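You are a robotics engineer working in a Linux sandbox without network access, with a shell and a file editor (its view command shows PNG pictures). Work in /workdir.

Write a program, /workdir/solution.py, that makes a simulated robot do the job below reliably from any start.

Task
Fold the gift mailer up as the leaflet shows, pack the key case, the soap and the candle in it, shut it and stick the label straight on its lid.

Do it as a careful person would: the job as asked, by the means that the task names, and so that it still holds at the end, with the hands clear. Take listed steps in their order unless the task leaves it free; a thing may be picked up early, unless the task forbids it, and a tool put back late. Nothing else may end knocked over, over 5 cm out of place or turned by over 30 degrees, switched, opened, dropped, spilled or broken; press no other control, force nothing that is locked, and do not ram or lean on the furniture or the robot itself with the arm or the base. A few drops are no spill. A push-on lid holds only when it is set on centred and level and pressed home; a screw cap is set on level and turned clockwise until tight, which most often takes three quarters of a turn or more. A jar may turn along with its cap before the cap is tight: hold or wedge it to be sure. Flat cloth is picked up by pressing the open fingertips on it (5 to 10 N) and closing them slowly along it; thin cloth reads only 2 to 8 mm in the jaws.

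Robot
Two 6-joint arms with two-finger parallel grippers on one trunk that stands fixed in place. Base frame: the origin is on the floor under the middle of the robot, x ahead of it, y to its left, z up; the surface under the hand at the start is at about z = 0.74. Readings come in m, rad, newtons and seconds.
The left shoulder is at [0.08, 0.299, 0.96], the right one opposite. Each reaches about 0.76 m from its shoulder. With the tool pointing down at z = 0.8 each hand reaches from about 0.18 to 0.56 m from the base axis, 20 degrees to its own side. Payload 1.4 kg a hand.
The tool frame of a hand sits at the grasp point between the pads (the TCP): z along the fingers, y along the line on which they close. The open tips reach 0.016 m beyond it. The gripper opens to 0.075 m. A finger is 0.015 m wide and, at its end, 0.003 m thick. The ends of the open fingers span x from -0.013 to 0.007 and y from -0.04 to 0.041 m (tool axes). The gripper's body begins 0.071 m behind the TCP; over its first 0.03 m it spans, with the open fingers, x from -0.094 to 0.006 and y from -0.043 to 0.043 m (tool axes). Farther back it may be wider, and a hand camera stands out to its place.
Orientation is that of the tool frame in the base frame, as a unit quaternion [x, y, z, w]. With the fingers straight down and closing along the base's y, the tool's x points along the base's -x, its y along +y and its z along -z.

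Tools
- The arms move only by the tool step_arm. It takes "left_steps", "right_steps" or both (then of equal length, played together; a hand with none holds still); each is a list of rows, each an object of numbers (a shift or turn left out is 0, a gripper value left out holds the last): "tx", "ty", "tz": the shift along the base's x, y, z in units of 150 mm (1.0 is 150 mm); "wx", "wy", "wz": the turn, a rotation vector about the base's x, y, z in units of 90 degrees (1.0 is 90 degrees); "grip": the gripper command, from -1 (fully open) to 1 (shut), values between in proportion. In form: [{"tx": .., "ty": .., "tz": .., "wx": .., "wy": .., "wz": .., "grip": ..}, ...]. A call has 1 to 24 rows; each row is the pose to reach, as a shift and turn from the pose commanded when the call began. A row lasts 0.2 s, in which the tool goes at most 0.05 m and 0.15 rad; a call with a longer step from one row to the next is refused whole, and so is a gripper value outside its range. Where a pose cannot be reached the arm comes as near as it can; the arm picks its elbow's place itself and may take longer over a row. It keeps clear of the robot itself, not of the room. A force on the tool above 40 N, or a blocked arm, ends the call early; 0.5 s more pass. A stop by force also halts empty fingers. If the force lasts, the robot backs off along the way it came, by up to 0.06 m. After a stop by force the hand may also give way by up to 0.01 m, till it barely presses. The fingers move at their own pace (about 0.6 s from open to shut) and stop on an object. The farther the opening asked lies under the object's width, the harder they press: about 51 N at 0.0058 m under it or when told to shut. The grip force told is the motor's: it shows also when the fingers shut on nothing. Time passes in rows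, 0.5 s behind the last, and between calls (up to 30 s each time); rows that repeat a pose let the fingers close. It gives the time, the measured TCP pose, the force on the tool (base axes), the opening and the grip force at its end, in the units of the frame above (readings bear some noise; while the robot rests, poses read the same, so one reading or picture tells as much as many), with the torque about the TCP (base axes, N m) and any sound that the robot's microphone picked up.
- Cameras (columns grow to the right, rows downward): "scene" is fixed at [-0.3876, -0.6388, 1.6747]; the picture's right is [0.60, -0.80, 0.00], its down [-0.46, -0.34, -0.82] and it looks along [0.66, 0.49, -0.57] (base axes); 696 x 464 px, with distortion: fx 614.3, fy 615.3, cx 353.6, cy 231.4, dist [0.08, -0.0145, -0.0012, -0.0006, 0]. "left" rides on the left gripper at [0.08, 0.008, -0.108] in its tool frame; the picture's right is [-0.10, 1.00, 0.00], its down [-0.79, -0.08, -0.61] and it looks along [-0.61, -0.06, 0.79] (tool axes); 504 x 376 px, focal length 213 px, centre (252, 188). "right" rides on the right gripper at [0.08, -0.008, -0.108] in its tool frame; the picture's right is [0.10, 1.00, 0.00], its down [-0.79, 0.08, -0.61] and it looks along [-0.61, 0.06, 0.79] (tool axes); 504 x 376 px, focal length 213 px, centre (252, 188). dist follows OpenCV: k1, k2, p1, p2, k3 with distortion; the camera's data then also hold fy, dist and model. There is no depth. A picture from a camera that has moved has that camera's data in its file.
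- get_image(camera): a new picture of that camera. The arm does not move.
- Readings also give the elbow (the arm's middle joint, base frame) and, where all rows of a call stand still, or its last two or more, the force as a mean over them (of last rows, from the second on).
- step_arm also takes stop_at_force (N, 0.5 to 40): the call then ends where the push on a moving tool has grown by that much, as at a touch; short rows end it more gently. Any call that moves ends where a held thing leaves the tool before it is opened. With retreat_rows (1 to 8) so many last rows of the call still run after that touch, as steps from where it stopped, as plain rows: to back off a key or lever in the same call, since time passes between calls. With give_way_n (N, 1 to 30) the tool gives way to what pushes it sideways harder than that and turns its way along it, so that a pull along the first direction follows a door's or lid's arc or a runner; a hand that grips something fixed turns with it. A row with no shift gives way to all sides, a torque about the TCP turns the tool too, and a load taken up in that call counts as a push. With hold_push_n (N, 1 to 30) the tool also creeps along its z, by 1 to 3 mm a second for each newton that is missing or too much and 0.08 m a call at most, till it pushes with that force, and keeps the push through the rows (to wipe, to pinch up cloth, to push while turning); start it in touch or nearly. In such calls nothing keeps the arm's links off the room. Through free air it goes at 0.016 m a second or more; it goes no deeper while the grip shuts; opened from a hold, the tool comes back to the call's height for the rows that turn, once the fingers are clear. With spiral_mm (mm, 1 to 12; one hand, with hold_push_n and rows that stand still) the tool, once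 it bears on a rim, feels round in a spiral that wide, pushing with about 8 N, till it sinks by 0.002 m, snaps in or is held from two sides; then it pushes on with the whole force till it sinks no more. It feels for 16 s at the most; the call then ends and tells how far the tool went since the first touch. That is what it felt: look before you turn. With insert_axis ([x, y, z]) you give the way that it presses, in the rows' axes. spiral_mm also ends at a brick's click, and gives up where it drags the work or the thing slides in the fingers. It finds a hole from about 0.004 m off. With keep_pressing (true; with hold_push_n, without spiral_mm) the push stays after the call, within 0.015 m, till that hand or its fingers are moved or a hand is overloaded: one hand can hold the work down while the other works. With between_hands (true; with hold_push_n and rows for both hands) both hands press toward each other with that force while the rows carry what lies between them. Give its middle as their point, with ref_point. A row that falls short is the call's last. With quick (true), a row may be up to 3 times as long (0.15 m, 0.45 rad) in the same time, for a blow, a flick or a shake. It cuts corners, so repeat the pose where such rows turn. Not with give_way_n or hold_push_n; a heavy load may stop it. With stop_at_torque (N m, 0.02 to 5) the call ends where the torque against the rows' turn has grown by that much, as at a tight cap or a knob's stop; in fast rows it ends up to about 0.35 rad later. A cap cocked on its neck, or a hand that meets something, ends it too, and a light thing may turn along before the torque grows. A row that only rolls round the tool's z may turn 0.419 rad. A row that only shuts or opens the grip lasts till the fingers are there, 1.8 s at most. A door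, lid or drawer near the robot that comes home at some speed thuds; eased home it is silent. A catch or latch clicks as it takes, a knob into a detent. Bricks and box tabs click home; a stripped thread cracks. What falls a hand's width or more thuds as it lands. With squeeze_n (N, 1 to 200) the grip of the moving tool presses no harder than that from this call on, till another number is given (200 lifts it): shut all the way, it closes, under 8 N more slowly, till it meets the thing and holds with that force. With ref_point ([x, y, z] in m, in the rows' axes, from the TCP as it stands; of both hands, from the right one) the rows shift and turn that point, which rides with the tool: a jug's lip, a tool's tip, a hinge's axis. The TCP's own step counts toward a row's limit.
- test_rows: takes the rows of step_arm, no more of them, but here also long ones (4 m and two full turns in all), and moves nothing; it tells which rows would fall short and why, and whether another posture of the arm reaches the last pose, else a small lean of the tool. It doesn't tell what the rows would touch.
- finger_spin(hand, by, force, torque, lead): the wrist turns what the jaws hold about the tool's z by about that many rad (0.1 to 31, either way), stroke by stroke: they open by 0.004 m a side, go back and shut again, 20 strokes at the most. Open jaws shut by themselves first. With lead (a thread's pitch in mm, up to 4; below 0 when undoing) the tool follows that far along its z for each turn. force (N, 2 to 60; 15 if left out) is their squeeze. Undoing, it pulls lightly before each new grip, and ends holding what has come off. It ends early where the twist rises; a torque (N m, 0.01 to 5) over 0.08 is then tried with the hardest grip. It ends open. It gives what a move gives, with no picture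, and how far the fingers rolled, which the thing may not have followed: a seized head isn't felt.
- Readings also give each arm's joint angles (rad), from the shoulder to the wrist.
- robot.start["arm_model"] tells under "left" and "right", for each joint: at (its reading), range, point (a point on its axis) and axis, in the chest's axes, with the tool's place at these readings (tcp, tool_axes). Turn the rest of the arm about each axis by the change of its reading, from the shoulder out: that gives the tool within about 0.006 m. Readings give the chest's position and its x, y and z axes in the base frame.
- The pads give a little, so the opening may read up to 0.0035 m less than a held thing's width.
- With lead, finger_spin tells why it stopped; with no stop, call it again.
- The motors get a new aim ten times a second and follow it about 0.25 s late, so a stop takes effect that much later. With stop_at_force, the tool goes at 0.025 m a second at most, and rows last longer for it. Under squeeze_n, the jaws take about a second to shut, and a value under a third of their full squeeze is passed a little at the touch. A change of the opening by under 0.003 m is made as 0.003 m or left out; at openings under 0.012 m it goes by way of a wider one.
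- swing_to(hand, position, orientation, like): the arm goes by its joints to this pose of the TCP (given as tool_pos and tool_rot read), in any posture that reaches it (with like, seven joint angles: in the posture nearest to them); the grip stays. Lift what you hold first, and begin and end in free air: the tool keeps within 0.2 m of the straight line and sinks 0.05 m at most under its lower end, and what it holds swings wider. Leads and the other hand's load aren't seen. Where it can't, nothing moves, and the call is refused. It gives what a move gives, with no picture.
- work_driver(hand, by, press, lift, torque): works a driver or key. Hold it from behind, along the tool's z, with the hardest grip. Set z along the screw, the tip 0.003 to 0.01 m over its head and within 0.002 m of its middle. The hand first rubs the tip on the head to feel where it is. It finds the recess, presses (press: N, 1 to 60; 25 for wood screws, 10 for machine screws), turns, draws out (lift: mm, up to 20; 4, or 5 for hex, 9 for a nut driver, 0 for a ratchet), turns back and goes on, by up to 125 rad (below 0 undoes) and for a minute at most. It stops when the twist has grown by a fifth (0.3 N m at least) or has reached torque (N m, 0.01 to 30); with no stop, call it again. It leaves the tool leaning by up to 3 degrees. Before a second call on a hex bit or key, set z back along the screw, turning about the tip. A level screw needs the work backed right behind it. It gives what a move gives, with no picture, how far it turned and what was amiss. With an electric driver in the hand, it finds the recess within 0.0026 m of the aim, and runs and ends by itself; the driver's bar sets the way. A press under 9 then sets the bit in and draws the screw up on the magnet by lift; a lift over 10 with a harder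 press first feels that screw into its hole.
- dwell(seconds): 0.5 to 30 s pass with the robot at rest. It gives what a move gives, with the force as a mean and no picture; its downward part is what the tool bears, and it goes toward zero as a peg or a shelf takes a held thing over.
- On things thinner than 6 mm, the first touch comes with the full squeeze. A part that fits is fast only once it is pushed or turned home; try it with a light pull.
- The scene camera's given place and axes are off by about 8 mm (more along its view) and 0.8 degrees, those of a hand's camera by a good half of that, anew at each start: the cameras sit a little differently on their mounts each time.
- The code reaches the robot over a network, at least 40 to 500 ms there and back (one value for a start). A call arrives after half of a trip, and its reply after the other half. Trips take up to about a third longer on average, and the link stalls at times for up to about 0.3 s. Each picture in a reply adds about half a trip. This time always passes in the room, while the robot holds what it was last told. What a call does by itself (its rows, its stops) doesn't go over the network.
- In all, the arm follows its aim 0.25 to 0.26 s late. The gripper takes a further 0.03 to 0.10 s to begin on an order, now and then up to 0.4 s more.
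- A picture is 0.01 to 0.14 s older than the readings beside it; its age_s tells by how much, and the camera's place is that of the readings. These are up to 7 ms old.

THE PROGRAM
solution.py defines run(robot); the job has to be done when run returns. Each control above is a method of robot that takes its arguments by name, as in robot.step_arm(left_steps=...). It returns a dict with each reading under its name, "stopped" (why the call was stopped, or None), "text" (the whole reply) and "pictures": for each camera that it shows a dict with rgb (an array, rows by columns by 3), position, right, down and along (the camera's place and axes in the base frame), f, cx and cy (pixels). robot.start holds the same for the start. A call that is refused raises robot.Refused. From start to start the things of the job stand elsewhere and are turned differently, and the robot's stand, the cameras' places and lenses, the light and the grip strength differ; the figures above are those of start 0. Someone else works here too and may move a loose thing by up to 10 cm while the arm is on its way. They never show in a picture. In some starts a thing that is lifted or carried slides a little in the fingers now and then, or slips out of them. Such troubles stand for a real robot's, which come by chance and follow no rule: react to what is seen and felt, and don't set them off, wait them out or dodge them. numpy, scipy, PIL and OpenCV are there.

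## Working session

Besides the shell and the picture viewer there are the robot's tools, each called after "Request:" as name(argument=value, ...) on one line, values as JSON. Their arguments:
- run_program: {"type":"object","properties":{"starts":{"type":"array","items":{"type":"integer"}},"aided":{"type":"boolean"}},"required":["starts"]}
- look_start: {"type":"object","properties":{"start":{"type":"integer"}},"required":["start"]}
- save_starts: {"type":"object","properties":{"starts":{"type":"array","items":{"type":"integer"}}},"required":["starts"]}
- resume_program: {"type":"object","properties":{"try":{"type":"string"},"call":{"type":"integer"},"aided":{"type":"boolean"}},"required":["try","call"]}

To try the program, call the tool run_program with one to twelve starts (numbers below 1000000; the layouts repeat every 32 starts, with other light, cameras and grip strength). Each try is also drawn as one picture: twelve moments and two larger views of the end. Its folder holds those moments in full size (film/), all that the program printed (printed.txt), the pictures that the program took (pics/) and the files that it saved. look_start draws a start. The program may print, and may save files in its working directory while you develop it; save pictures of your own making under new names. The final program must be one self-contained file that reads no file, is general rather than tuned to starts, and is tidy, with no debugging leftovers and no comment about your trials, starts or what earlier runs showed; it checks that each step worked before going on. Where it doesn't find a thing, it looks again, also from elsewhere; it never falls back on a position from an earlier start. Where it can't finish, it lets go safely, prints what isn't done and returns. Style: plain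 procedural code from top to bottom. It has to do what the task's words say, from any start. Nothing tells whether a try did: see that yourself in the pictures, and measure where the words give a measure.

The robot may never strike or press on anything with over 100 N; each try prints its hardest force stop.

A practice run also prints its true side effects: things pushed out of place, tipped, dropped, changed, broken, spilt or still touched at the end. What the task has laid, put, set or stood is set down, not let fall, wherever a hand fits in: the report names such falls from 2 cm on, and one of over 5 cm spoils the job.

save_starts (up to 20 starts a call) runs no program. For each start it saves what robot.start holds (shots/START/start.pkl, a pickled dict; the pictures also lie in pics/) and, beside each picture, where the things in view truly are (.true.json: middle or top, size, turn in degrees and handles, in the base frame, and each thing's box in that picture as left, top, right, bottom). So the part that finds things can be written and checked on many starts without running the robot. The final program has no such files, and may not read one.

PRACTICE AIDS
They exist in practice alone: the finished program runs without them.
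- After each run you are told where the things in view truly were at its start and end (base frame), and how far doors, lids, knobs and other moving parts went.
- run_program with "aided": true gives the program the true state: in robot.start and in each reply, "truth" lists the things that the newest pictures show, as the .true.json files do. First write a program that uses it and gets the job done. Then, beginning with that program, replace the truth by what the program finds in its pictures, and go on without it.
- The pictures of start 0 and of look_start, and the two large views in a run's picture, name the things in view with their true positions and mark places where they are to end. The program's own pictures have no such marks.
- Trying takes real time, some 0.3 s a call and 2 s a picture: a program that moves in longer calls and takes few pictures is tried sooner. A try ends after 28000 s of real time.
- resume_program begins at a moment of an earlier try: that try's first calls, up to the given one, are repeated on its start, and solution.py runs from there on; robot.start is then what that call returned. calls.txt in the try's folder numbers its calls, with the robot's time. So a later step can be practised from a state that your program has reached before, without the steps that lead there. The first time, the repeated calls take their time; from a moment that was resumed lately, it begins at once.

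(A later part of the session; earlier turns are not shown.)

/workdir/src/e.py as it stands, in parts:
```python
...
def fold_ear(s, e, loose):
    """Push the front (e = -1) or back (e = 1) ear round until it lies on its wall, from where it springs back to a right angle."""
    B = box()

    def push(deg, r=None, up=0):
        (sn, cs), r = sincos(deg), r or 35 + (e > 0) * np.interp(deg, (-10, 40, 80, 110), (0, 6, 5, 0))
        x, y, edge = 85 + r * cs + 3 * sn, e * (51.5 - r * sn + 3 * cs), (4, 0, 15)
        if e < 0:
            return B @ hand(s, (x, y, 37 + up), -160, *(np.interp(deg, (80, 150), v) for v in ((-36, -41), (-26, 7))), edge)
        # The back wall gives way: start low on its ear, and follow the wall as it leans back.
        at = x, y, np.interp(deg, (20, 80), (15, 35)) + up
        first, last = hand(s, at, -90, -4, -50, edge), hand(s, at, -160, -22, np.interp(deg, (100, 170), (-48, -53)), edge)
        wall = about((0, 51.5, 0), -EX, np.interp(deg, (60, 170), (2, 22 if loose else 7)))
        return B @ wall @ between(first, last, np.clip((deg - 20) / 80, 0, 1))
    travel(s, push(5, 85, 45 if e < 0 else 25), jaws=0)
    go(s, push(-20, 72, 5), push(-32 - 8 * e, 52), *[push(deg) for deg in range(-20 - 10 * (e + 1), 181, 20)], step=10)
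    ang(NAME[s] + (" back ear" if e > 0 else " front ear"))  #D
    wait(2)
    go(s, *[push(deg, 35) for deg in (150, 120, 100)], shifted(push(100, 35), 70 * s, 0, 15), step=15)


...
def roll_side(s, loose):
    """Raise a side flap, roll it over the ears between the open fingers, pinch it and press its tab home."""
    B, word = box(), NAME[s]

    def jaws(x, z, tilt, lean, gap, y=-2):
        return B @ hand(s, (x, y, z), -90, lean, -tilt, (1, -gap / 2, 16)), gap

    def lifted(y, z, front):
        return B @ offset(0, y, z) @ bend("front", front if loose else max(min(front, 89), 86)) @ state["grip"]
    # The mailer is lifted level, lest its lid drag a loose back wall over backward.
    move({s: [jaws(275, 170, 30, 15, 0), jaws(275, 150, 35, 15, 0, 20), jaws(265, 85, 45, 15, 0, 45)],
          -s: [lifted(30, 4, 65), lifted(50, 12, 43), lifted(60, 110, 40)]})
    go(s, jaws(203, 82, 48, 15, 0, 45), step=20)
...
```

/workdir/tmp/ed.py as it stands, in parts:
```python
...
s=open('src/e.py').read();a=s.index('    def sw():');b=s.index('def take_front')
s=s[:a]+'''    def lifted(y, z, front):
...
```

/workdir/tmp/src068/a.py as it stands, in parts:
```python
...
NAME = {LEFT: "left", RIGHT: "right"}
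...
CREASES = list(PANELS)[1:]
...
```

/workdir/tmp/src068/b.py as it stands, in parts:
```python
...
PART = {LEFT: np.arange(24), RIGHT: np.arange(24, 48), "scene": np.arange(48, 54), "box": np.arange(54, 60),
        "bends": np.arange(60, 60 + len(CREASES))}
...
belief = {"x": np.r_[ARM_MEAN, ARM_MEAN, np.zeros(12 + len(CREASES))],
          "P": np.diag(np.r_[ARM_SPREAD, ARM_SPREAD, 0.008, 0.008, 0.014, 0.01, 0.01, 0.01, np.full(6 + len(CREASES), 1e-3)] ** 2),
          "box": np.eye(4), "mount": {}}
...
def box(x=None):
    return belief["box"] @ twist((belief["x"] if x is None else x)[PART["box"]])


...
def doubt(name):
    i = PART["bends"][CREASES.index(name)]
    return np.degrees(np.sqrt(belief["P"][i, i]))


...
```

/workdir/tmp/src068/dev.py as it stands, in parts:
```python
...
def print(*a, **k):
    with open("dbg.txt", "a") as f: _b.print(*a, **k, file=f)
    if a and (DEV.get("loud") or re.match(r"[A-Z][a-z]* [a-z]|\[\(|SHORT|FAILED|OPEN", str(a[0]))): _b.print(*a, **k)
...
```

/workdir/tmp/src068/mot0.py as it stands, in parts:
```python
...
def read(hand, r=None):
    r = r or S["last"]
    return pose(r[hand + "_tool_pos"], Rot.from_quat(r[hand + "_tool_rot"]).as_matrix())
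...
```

```bash
cd /workdir; cat src/b.py
```

```text
# ---------------------------------------------------------------- what the robot believes

# One Kalman filter holds each arm's errors (joint offsets, camera mount, sag, foot), the scene camera's
# error, the mailer's pose (as a small change of belief["box"]) and the angles of its creases.
PART = {LEFT: np.arange(24), RIGHT: np.arange(24, 48), "scene": np.arange(48, 54), "box": np.arange(54, 60),
        "bends": np.arange(60, 60 + len(CREASES))}
ARM_MEAN = np.r_[np.zeros(12), 0, 0.0006, 0.0001, 0.002, 0.001, 0, 0.0016, 0, -0.0013, 0, -0.008, 0]
ARM_SPREAD = np.r_[0.02, 0.02, 0.02, 0.035, 0.03, 0.04, 0.003, 0.003, 0.005, 0.006, 0.006, 0.006,
                   1e-5, 0.0004, 0.0008, 0.002, 0.002, 1e-5, 0.005, 0.003, 0.002, 0.009, 0.005, 0.001]
JOINT_PLAY = np.array([0.002, 0.001, 0.001, 0.002, 0.003, 0.004])
belief = {"x": np.r_[ARM_MEAN, ARM_MEAN, np.zeros(12 + len(CREASES))],
          "P": np.diag(np.r_[ARM_SPREAD, ARM_SPREAD, 0.008, 0.008, 0.014, 0.01, 0.01, 0.01, np.full(6 + len(CREASES), 1e-3)] ** 2),
          "box": np.eye(4), "mount": {}}


def forget(index, mean, spread):
    belief["x"][index] = mean
    belief["P"][index, :] = belief["P"][:, index] = 0
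    belief["P"][index, index] = np.square(spread)


def expect_box(B, mm, deg, lying=True):
    """Believe that the mailer is at B, give or take so much; when lying, flat on the table."""
    rise, tilt = (0.3, 0.2) if lying else (mm, deg)
    belief["box"] = on_table(B[0, 3], B[1, 3], yaw_of(B)) if lying else B
    forget(PART["box"], 0, np.r_[np.array([mm, mm, rise]) / 1000, np.radians([tilt, tilt, deg])])


def expect_bend(name, deg, spread):
    forget(PART["bends"][CREASES.index(name)], np.radians(deg), np.radians(spread))


def box(x=None):
    return belief["box"] @ twist((belief["x"] if x is None else x)[PART["box"]])


def bends(x=None):
    return dict(zip(CREASES, np.degrees((belief["x"] if x is None else x)[PART["bends"]])))


def doubt(name):
    i = PART["bends"][CREASES.index(name)]
    return np.degrees(np.sqrt(belief["P"][i, i]))


def panel(name):
    return box() @ panel_poses(bends())[name]


def foot_error(s, errors):
    return pose(foot(s)) @ twist(errors[18:24]) @ pose(-foot(s))


def true_tool(s, q, x=None):
    errors = (belief["x"] if x is None else x)[PART[s]]
    return foot_error(s, errors) @ forward(s, q + errors[:6] + errors[12:18] * weight_torques(s, q))[0]


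def motor_angles(s, T):
    errors = belief["x"][PART[s]]
    q = inverse(s, inv(foot_error(s, errors)) @ T)
    return None if q is None else q - errors[:6] - errors[12:18] * weight_torques(s, q)


def kalman(J, miss, R):
    gain = belief["P"] @ J.T @ np.linalg.inv(J @ belief["P"] @ J.T + R)
    belief["x"] = belief["x"] + gain @ miss
    P = belief["P"] - gain @ J @ belief["P"]
    belief["P"] = (P + P.T) / 2


# ---------------------------------------------------------------- pictures

def prepare(source, raw, readings):
    """A picture with its arm's angles and with maps of how teal each pixel is."""
    pic = dict(raw, source=source)
    if source != "scene":
        pic["q"] = np.delete(readings[NAME[source] + "_joint angles"], 2)
    r, g, b = cv2.split(cv2.GaussianBlur(pic["rgb"].astype(np.float32), (0, 0), 0.6))
    cool = 0.6 * g + 0.4 * b
    pic["cool"] = cool - r
    pic["teal"] = (cool - r) / (cool + r + 10)
    pic["teal"][(pic["teal"] > 0) & ((b > 1.35 * g + 4) | (b < 0.55 * g - 4))] = 0
    dark = cv2.dilate(r, np.ones((3, 3))) < 0.42 * np.median(r[pic["teal"] < -0.1])
    pic["teal"][dark] = np.maximum(pic["teal"][dark], -0.05)
    return pic


def given_camera(pic):
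    return pose(pic["position"], frame(pic["along"], np.array(pic["right"])))


def camera(pic, x=None):
    x, source = belief["x"] if x is None else x, pic["source"]
    if source == "scene":
        return given_camera(pic) @ twist(x[PART[source]])
    return true_tool(source, pic["q"], x) @ belief["mount"][source] @ twist(x[PART[source]][6:12])


def project(pic, C, points):
    v = apply(inv(C), points)
    x, y = v[..., 0] / np.maximum(v[..., 2], 1e-3), v[..., 1] / np.maximum(v[..., 2], 1e-3)
    if "dist" in pic:
        k1, k2, p1, p2, k3 = pic["dist"]
        r2 = np.minimum(x * x + y * y, 1.5)
        g = 1 + r2 * (k1 + r2 * (k2 + r2 * k3))
        x, y = x * g + 2 * p1 * x * y + p2 * (r2 + 2 * x * x), y * g + p1 * (r2 + 2 * y * y) + 2 * p2 * x * y
    return np.stack([x * pic["f"] + pic["cx"], y * pic.get("fy", pic["f"]) + pic["cy"]], -1)


def sample(image, uv, fill=np.nan):
    return ndimage.map_coordinates(image, [uv[..., 1], uv[..., 0]], order=1, cval=fill)


def across(pic, C, points, tangents):
    """Where points of a line show in the picture, and the line's normal there."""
    uv = project(pic, C, points)
    t = project(pic, C, points + tangents * 1e-3) - uv
    t /= np.linalg.norm(t, axis=1)[:, None] + 1e-12
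    return uv, np.c_[-t[:, 1], t[:, 0]]


def top_view(pic, image, xs, ys, z):
    """The picture as a map of the level plane at height z."""
    C, (X, Y) = camera(pic), np.meshgrid(xs, ys, indexing="ij")
    points = np.dstack([X, Y, np.full_like(X, z)])
    return np.where(apply(inv(C), points)[..., 2] > 0.03, sample(image, project(pic, C, points)), np.nan)


def camera_slopes(pic, C, points, normals):
    """How far points move along their normals in the picture for a small twist of the camera."""
    uv = project(pic, C, points)
    return np.stack([((project(pic, C @ twist(e * 1e-5), points) - uv) * normals).sum(1) / 1e-5 for e in np.eye(6)], 1)


def fit_mount(s, pics):
    """Find how a hand's camera sits, from the outline of its open fingers, which stays colourless in all pictures."""
    finger = np.array([(6.1, 56.9, -40.1), (6.7, 44.6, -12.5), (7.2, 40.8, 6.4), (5.7, 40.2, 15.9), (5.0, 37.8, 15.9),
                       (-5.2, 37.7, 16.1), (-18.8, 38.1, 3.5), (-34.3, 38.7, -17.7)]) / 1000
    points, tangents = [], []
    for sign in (1, -1):
        corners = finger * [1, sign, 1]
        for a, b, n in zip(corners, corners[1:], (8, 8, 8, 2, 3, 8, 8)):
            points += [a + (b - a) * (i + 0.5) / n for i in range(n)]
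            tangents += [unit(b - a) * sign] * n
    points, tangents = np.array(points), np.array(tangents)
    pic, colour, C = pics[0], np.mean([np.abs(p["cool"]) for p in pics], 0), belief["mount"][s]
    uv, normals = across(pic, C, points, tangents)
    shifts = np.mgrid[-18:19, -18:19].reshape(2, -1).T
    step = sample(colour, uv + shifts[:, None] + 3 * normals, 0) - sample(colour, uv + shifts[:, None] - 3 * normals, 0)
    m = np.r_[-shifts[np.clip(step, -15, 15).sum(1).argmax()] * 0.15 / pic["f"], 0, 0, 0, 0]
    prior = 1 / ARM_SPREAD[6:12] ** 2
    for reach in (5, 4, 3, 2.5):
        uv, normals = across(pic, C @ twist(m), points, tangents)
        v = sample(colour, uv[:, None] + np.linspace(-reach, reach, 21)[:, None] * normals[:, None], 0)
        low, high = v[:, :2].mean(1), v[:, -2:].mean(1)
        off = (0.5 - np.clip((v - low[:, None]) / (high - low + 1e-6)[:, None], 0, 1).mean(1)) * 2.1 * reach
        w = ((high > low + 12) & (low < 0.45 * high)) / (1 + (3 * off / reach) ** 2)
        J = camera_slopes(pic, C @ twist(m), points, normals)
        H = J.T @ (J * w[:, None]) + np.diag(prior)
        m = m + np.linalg.solve(H, J.T @ (w * off) - prior * m)
    if w.sum() < 30:
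        return False
    i = PART[s][6:12]
    belief["x"][i], belief["P"][np.ix_(i, i)] = m, np.linalg.inv(H)
    return True


def match_blank(pics, centre, span, yaws):
    """The pose of the flat blank that covers the most teal, and the share of its area that is seen to be teal."""
    cell, n, m = 0.004, 75, int(span / 0.004)
    steps = cell * np.arange(-n - m, n + m + 1)
    maps = [top_view(pic, pic["teal"], centre[0] + steps, centre[1] + steps, TABLE + CARD) for pic in pics]
    vote = np.clip(sum((t > 0.12) * 1.0 - (t < -0.1) for t in maps), -1, 1).astype(np.float32)
    best, share = None, -1
    for yaw in yaws:
        shape = np.zeros((2 * n + 1, 2 * n + 1), np.float32)
        for outline in OUTLINES:
            corners = (outline @ rot(EZ, yaw)[:2, :2].T / cell + n)[:, ::-1]
            cv2.fillConvexPoly(shape, np.round(corners * 8).astype(np.int32), 1, shift=3)
        score = cv2.matchTemplate(vote, shape, cv2.TM_CCORR) / shape.sum()
        if score.max() > share:
            i, j = np.unravel_index(score.argmax(), score.shape)
            best, share = on_table(centre[0] + (i - m) * cell, centre[1] + (j - m) * cell, yaw), score.max()
    return best, share


def match_box(pics):
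    """The pose, within 0.14 m and 45 degrees of the believed one, in which the folded mailer covers the most teal."""
    points = np.vstack([apply(T, np.c_[0.3 * outline.mean(0) + 0.7 * outline, np.zeros(len(outline))])
                        for T, outline in zip(panel_poses(bends()).values(), OUTLINES)]
                       + [apply(T, np.c_[0.97 * RIM[RIM_PANEL == k][::4, :2] + 0.03 * OUTLINES[k].mean(0), 0 * RIM[RIM_PANEL == k][::4, 0]])
                          for k, T in enumerate(panel_poses(bends()).values())])
    best = np.array([*box()[:2, 3], yaw_of(box())])
    for step in (0.014, 0.004):
        shifts = step * np.c_[np.mgrid[-10:11, -10:11].reshape(2, -1).T, np.zeros(441)]
        yaws, scores = best[2] + 600 * step * np.arange(-5, 6), []
        for yaw in yaws:
            at = apply(on_table(*best[:2], yaw), points) + shifts[:, None]
            teal = [sample(pic["teal"], project(pic, camera(pic), at), 0) for pic in pics]
            scores.append(sum((t > 0.12) * 1.0 - 2 * (t < -0.1) for t in teal).sum(1))
        k, i = np.unravel_index(np.argmax(scores), np.shape(scores))
        best = np.array([*(best[:2] + shifts[i, :2]), yaws[k]])
    return on_table(*best)


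def card_hit(poses, eye, points):
    """For the ray to each point, the share of the way at which it meets each panel (inf if it misses)."""
    hits = np.full((len(points), len(poses)), np.inf)
    for k, (T, outline) in enumerate(zip(poses, OUTLINES)):
        start, way = apply(inv(T), eye), (points - eye) @ T[:3, :3]
        t = (CARD / 2 - start[2]) / (way[:, 2] + 1e-12)
        hits[:, k] = np.where((t > 0) & inside(outline, start[:2] + t[:, None] * way[:, :2]), t, np.inf)
    return hits


def seen_rim(pic, C, angles):
    """The rim points of the faces that a camera sees, with the card's cut edge or the room next to them."""
    poses = np.array(list(panel_poses(dict(zip(CREASES, np.degrees(angles)))).values()))
    R, eye = poses[RIM_PANEL, :3, :3], C[:3, 3]
    middle = np.einsum("nij,nj->ni", R, np.c_[RIM[:, :2], np.full(len(RIM), CARD / 2)]) + poses[RIM_PANEL, :3, 3]
    tangents = np.einsum("nij,nj->ni", R[..., :2], RIM[:, 2:4])
    facing = ((eye - middle) * R[..., 2]).sum(1) / np.linalg.norm(eye - middle, axis=1)
    half = np.sign(facing)[:, None] * R[..., 2] * CARD / 2
    points = middle + half
    uv, normals = across(pic, C, points, tangents * np.sign(facing)[:, None])
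    depth = apply(inv(C), points)[:, 2]
    keep = (abs(facing) > 0.12) & (depth > 0.03) & (uv > 0).all(1) & (uv < pic["teal"].shape[::-1]).all(1)
    outward = normals @ C[:3, :2].T * (depth / pic["f"])[:, None]
    cut_width = ((project(pic, C, middle - half) - uv) * normals).sum(1) * RIM[:, 5]
    others = RIM_PANEL[keep, None] != np.arange(len(poses))
    within = np.where(others, card_hit(poses, eye, (points - 2 * outward)[keep]), np.inf).min(1)
    beyond = np.where(others, card_hit(poses, eye, (points + 3 * outward)[keep]), np.inf).min(1)
    good = (within > 1) & (np.isinf(beyond) | ((beyond > 1 + 0.006 / depth[keep]) & (cut_width[keep] > 2)))
    index = np.flatnonzero(keep)[good]
    J = np.zeros((len(index), len(CREASES)))
    for k, name in enumerate(CREASES):
        (x, y), T = PANELS[name][1], poses[k + 1]
        swing = np.cross(T[:3, :3] @ unit((y, -x, 0)), points[index] - apply(T, (x / 1000, y / 1000, CARD / 2)))
        J[:, k] = RIM_MOVES[index, k] * ((project(pic, C, points[index] + 1e-5 * swing) - uv[index]) * normals[index]).sum(1) / 1e-5
    J = np.c_[camera_slopes(pic, C, points[index], normals[index]), J]
    return uv[index], normals[index], J, np.isinf(beyond[good]), index


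def find_edges(pic, uv, normals, reach, against_room):
    """How far along each normal the teal ends, whether such an end was found, and whether the view is free there."""
    s, k = np.arange(-reach - 3, reach + 3.01, 0.5), 5
    at = uv[:, None] + s[:, None] * normals[:, None]
    teal, cool = sample(pic["teal"], at), np.nan_to_num(sample(pic["cool"], at))
    drop = np.nan_to_num(teal[:, k - 2:-k - 2] - teal[:, k + 2:len(s) - k + 2])
    ends = np.where(against_room[:, None], teal[:, 2 * k:] < -0.1, (teal[:, k + 2:len(s) - k + 2] < 0.1) & (drop > 0.15) & (reach < 10))
    score = np.where((teal[:, :-2 * k] > 0.12) & ends, drop * (1 - 0.4 * abs(s[k:-k]) / reach), 0)
    j = score.argmax(1) + k
    run = cool[np.arange(len(uv))[:, None], j[:, None] + np.arange(-k, k + 1)]
    run = np.minimum.accumulate(run, axis=1)
    high, low = run[:, :2].mean(1), run[:, -1]
    off = s[j] - 2.75 + 0.5 * np.clip((run - low[:, None]) / (high - low + 1e-6)[:, None], 0, 1).sum(1)
    free = ((teal[:, [0, -1]] > 0.12) | (teal[:, [0, -1]] < -0.1)).all(1)
    return off, score.max(1) > 0.03, free


def fit_box(pic, start=None):
    """Fit the mailer's outline to a picture and update the belief.  Gives the share of the outline that fits."""
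    def view(x):
        return inv(box(x)) @ camera(pic, x)
    C0, angles, n = view(belief["x"]), belief["x"][PART["bends"]], 6 + len(CREASES)
    link, noise = np.zeros((n, len(belief["x"]))), np.diag(np.r_[[2e-4] * 3, [5e-4] * 3, [0.004] * len(CREASES)] ** 2)
    link[6:, PART["bends"]] = np.eye(len(CREASES))
    for i in np.r_[PART[pic["source"]], PART["box"]]:
        link[:6, i] = untwist(inv(C0) @ view(belief["x"] + 1e-5 * (np.arange(len(belief["x"])) == i))) / 1e-5
    if pic["source"] != "scene":
        play = link[:, PART[pic["source"]][:6]] * JOINT_PLAY
        noise += play @ play.T
    spread = link @ belief["P"] @ link.T + noise
    prior, m = np.linalg.inv(spread), np.zeros(n)
    if start is not None:
        m[:6] = untwist(inv(C0) @ inv(start) @ camera(pic))
    for limit in (40, 30, 20, 14, 9, 6, 4, 3, 3):
        uv, normals, J, against_room, index = seen_rim(pic, C0 @ twist(m[:6]), angles + m[6:])
        if len(uv) < 20:
            return 0
        unsure = np.sqrt(((J @ spread) * J).sum(1))
        reach = int(min(limit, 4 + 3 * np.percentile(unsure, 80)))
        off, found, free = find_edges(pic, uv, normals, reach, against_room)
        found &= abs(off) < 3 + 3.5 * unsure
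        scale, d = max(0.6, reach / 4), np.zeros(n)
        for _ in range(6):
            w = found / (1 + ((off - J @ d) / scale) ** 2)
            H = J.T @ (J * w[:, None]) / scale ** 2
            d = np.linalg.solve(H + prior, J.T @ (w * off) / scale ** 2 - prior @ m)
        m = m + d
    fits = found & (abs(off - J @ d) < 1.5)
    share = fits.sum() / max(1, (fits | (free & against_room)).sum())
    pic["fit"] = (uv, fits, free, index, m @ prior @ m)
    if fits.sum() < 20 or share < 0.5:
        return 0
    R = np.linalg.inv(H / 2 + 1e-4 * prior)
    kalman(link, m + R @ prior @ m / 2, R + noise)
    return share
```

```bash
cd /workdir; grep -n "doubt" src/[a-i].py src/dev.py tools/*.py | head; python3 - <<'E'
import sys; sys.path.insert(0,'tools'); from sub import sub
sub('b.py','''def doubt(name):
    i = PART["bends"][CREASES.index(name)]
    return np.degrees(np.sqrt(belief["P"][i, i]))


''','')
sub('b.py','''    pic["fit"] = (uv, fits, free, index, m @ prior @ m)
''','''    pic["fit"] = (uv, fits, free, m @ prior @ m)  #D
''')
sub('b.py','uv, normals, J, against_room, index = seen_rim','uv, normals, J, against_room = seen_rim')
sub('b.py','return uv[index], normals[index], J, np.isinf(beyond[good]), index','return uv[index], normals[index], J, np.isinf(beyond[good])')
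sub('e.py','''    B, word = box(), NAME[s]

    def jaws''','''    B = box()
    word = NAME[s]  #D

    def jaws''')
E
echo 'lid_gapes=lambda *a:False' >> tools/stubs.py
cat > tools/final.sh <<'E'
#!/bin/bash
# tidy build
cd /workdir/src; cat a.py b.py c.py d.py e.py f.py g.py h.py i.py | grep -v '#D$' > ../solution.py; cd ..; python3 -m py_compile solution.py && python3 tools/lint.py
E
cat > tools/lint.py <<'E'
import ast,re,builtins,symtable
src=open('/workdir/solution.py').read(); t=ast.parse(src)
top=set()
for n in t.body:
    if isinstance(n,(ast.FunctionDef,ast.ClassDef)): top.add(n.name)
    elif isinstance(n,(ast.Import,ast.ImportFrom)): top|={a.asname or a.name for a in n.names}
    else: top|={k.id for k in ast.walk(n) if isinstance(k,ast.Name) and isinstance(k.ctx,ast.Store)}
loads=[k.id for k in ast.walk(t) if isinstance(k,ast.Name) and isinstance(k.ctx,ast.Load)]
print('unused top',[n for n in top if n not in loads])
def walk(s):
    for y in s.get_symbols():
        if y.is_global() and y.is_referenced() and y.get_name() not in top and not hasattr(builtins,y.get_name()): print('undefined',s.get_name(),y.get_name())
    for c in s.get_children(): walk(c)
walk(symtable.symtable(src,'s','exec'))
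for f in t.body:
    if isinstance(f,ast.FunctionDef):
        st={k.id for k in ast.walk(f) if isinstance(k,ast.Name) and isinstance(k.ctx,ast.Store)}|{k.arg for k in ast.walk(f) if isinstance(k,ast.arg)}
        ld={k.id for k in ast.walk(f) if isinstance(k,ast.Name) and isinstance(k.ctx,ast.Load)}
        if st-ld-{'_'}: print('unused in',f.name,st-ld-{'_'})
print('lines',src.count('\n'),'longest',max(map(len,src.split('\n'))),'>140:',sum(len(l)>140 for l in src.split('\n')), 'prints',src.count('print('), 'blank3',len(re.findall(r'\n\n\n\n',src)))
E
chmod +x tools/final.sh; tools/b.sh && python3 tools/dry.py 0 5 2>&1 | tail -8; tools/final.sh; grep -n "print(" solution.py
```

```text
src/b.py:42:def doubt(name):
tools/tv.py:22:        print(run[:3],i,n[0],'%.2f n=%d chi=%.0f %.1fs'%(sh,fits.sum(),chi,t),np.round(d[:3]*1000,1),np.round(np.degrees(d[3:]),1),' '.join('%s:%.0f/%.0f(%.1f)'%(''.join(w[0] for w in c.split()),b[c],F.get(c,0),doubt(c)) for c in CREASES if abs(F.get(c,0))>5 or abs(b[c])>5))
built
1045 card feeder 15.72  [5] 1 | if not find_blank("scene", -s, s):
1048 card feeder 15.72  [5] 1 | look(s)
1070 -1 slack 0.02  [0] 1 | go(LEFT, between(box(), flat, 0.6) @ inv(box()) @ aimed(LEFT), B @ fla
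1073 1 slack 0.02 wrist x=0.207 [0] 1 | travel(RIGHT, *[backed(B @ WALL_GRIP @ offset(0, 15, 0), mm) for mm in
1905 hands 19.00 f-/tip+ [0, 5] 2 | go(RIGHT, at(3, 0, 0, 12), at(3, 0, 45, 12), step=2)
1907 hands 24.00 rail/f- [5] 1 | travel(RIGHT, away(RIGHT))
dry done
unused top ['_']
lines 1909 longest 151 >140: 3 prints 9 blank3 1
778:            print(f"The {NAME[s]} hand could not be drawn back: {trouble}.")
830:            print(f"The {NAME[s]} camera's mount could not be checked.")
890:def footprint(s, tips, stance, way):
914:            (pin, pin_room), out = footprint(-s, pivots[p], 1, 0), finger_lean(s, tips, 1, 0)[0]
916:                pusher, room = footprint(s, tips, stance, ways)
1006:            print(f"A push was given up: {trouble}.")
1139:            print(f"The blank is taken anew: {trouble}.")
1906:        print("The mailer is folded, packed, shut and labelled.")
1908:        print(f"Stopped because {trouble}.  Not done: {', '.join(name for name, _ in steps)}.")
```

```bash
cd /workdir; awk 'length>140{print FILENAME": "FNR": "$0}' src/[a-i].py | grep -v '#D$'; python3 - <<'E'
import re
s=open('solution.py').read()
m=re.search(r'\n\n\n\n',s); print(repr(s[m.start()-100:m.end()+100]))
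E
mkdir -p tmp/src069; cp src/*.py tmp/src069/
```

```text
src/d.py: 170:                 grips = ((ways / out / stance).real < 0.3) & ((ways / out).real < np.interp(abs(tips - spot(pose(foot(s)))), (0.37, 0.45), (1.1, 0.4)))
src/g.py: 68:     for view in (None, (0.42, 0.33, 5), (0.53, 0.33, 25), (0.31, 0.33, 0), (0.39, 0.5, 10), (0.5, 0.47, 25), (0.35, 0.12, 0), (0.5, 0.12, 20)):
src/h.py: 54:         (25, 50, 75), (-8, 25, gap), (-6, -11 * sn - 2, gap), (11 * cs, -11 * sn - 2, gap), (15, 3, gap), (17, 5, 0), (25, 45, 0), (35, 95, 0))]
'True, front=(87, 3), back=(bends()["back"], 4))\n    travel(LEFT, away(LEFT))\n    look("scene", LEFT)\n\n\n\ndef shifted(T, x, y, z):\n    """A pose moved by so many mm along the mailer\'s axes."""\n    return po'
```

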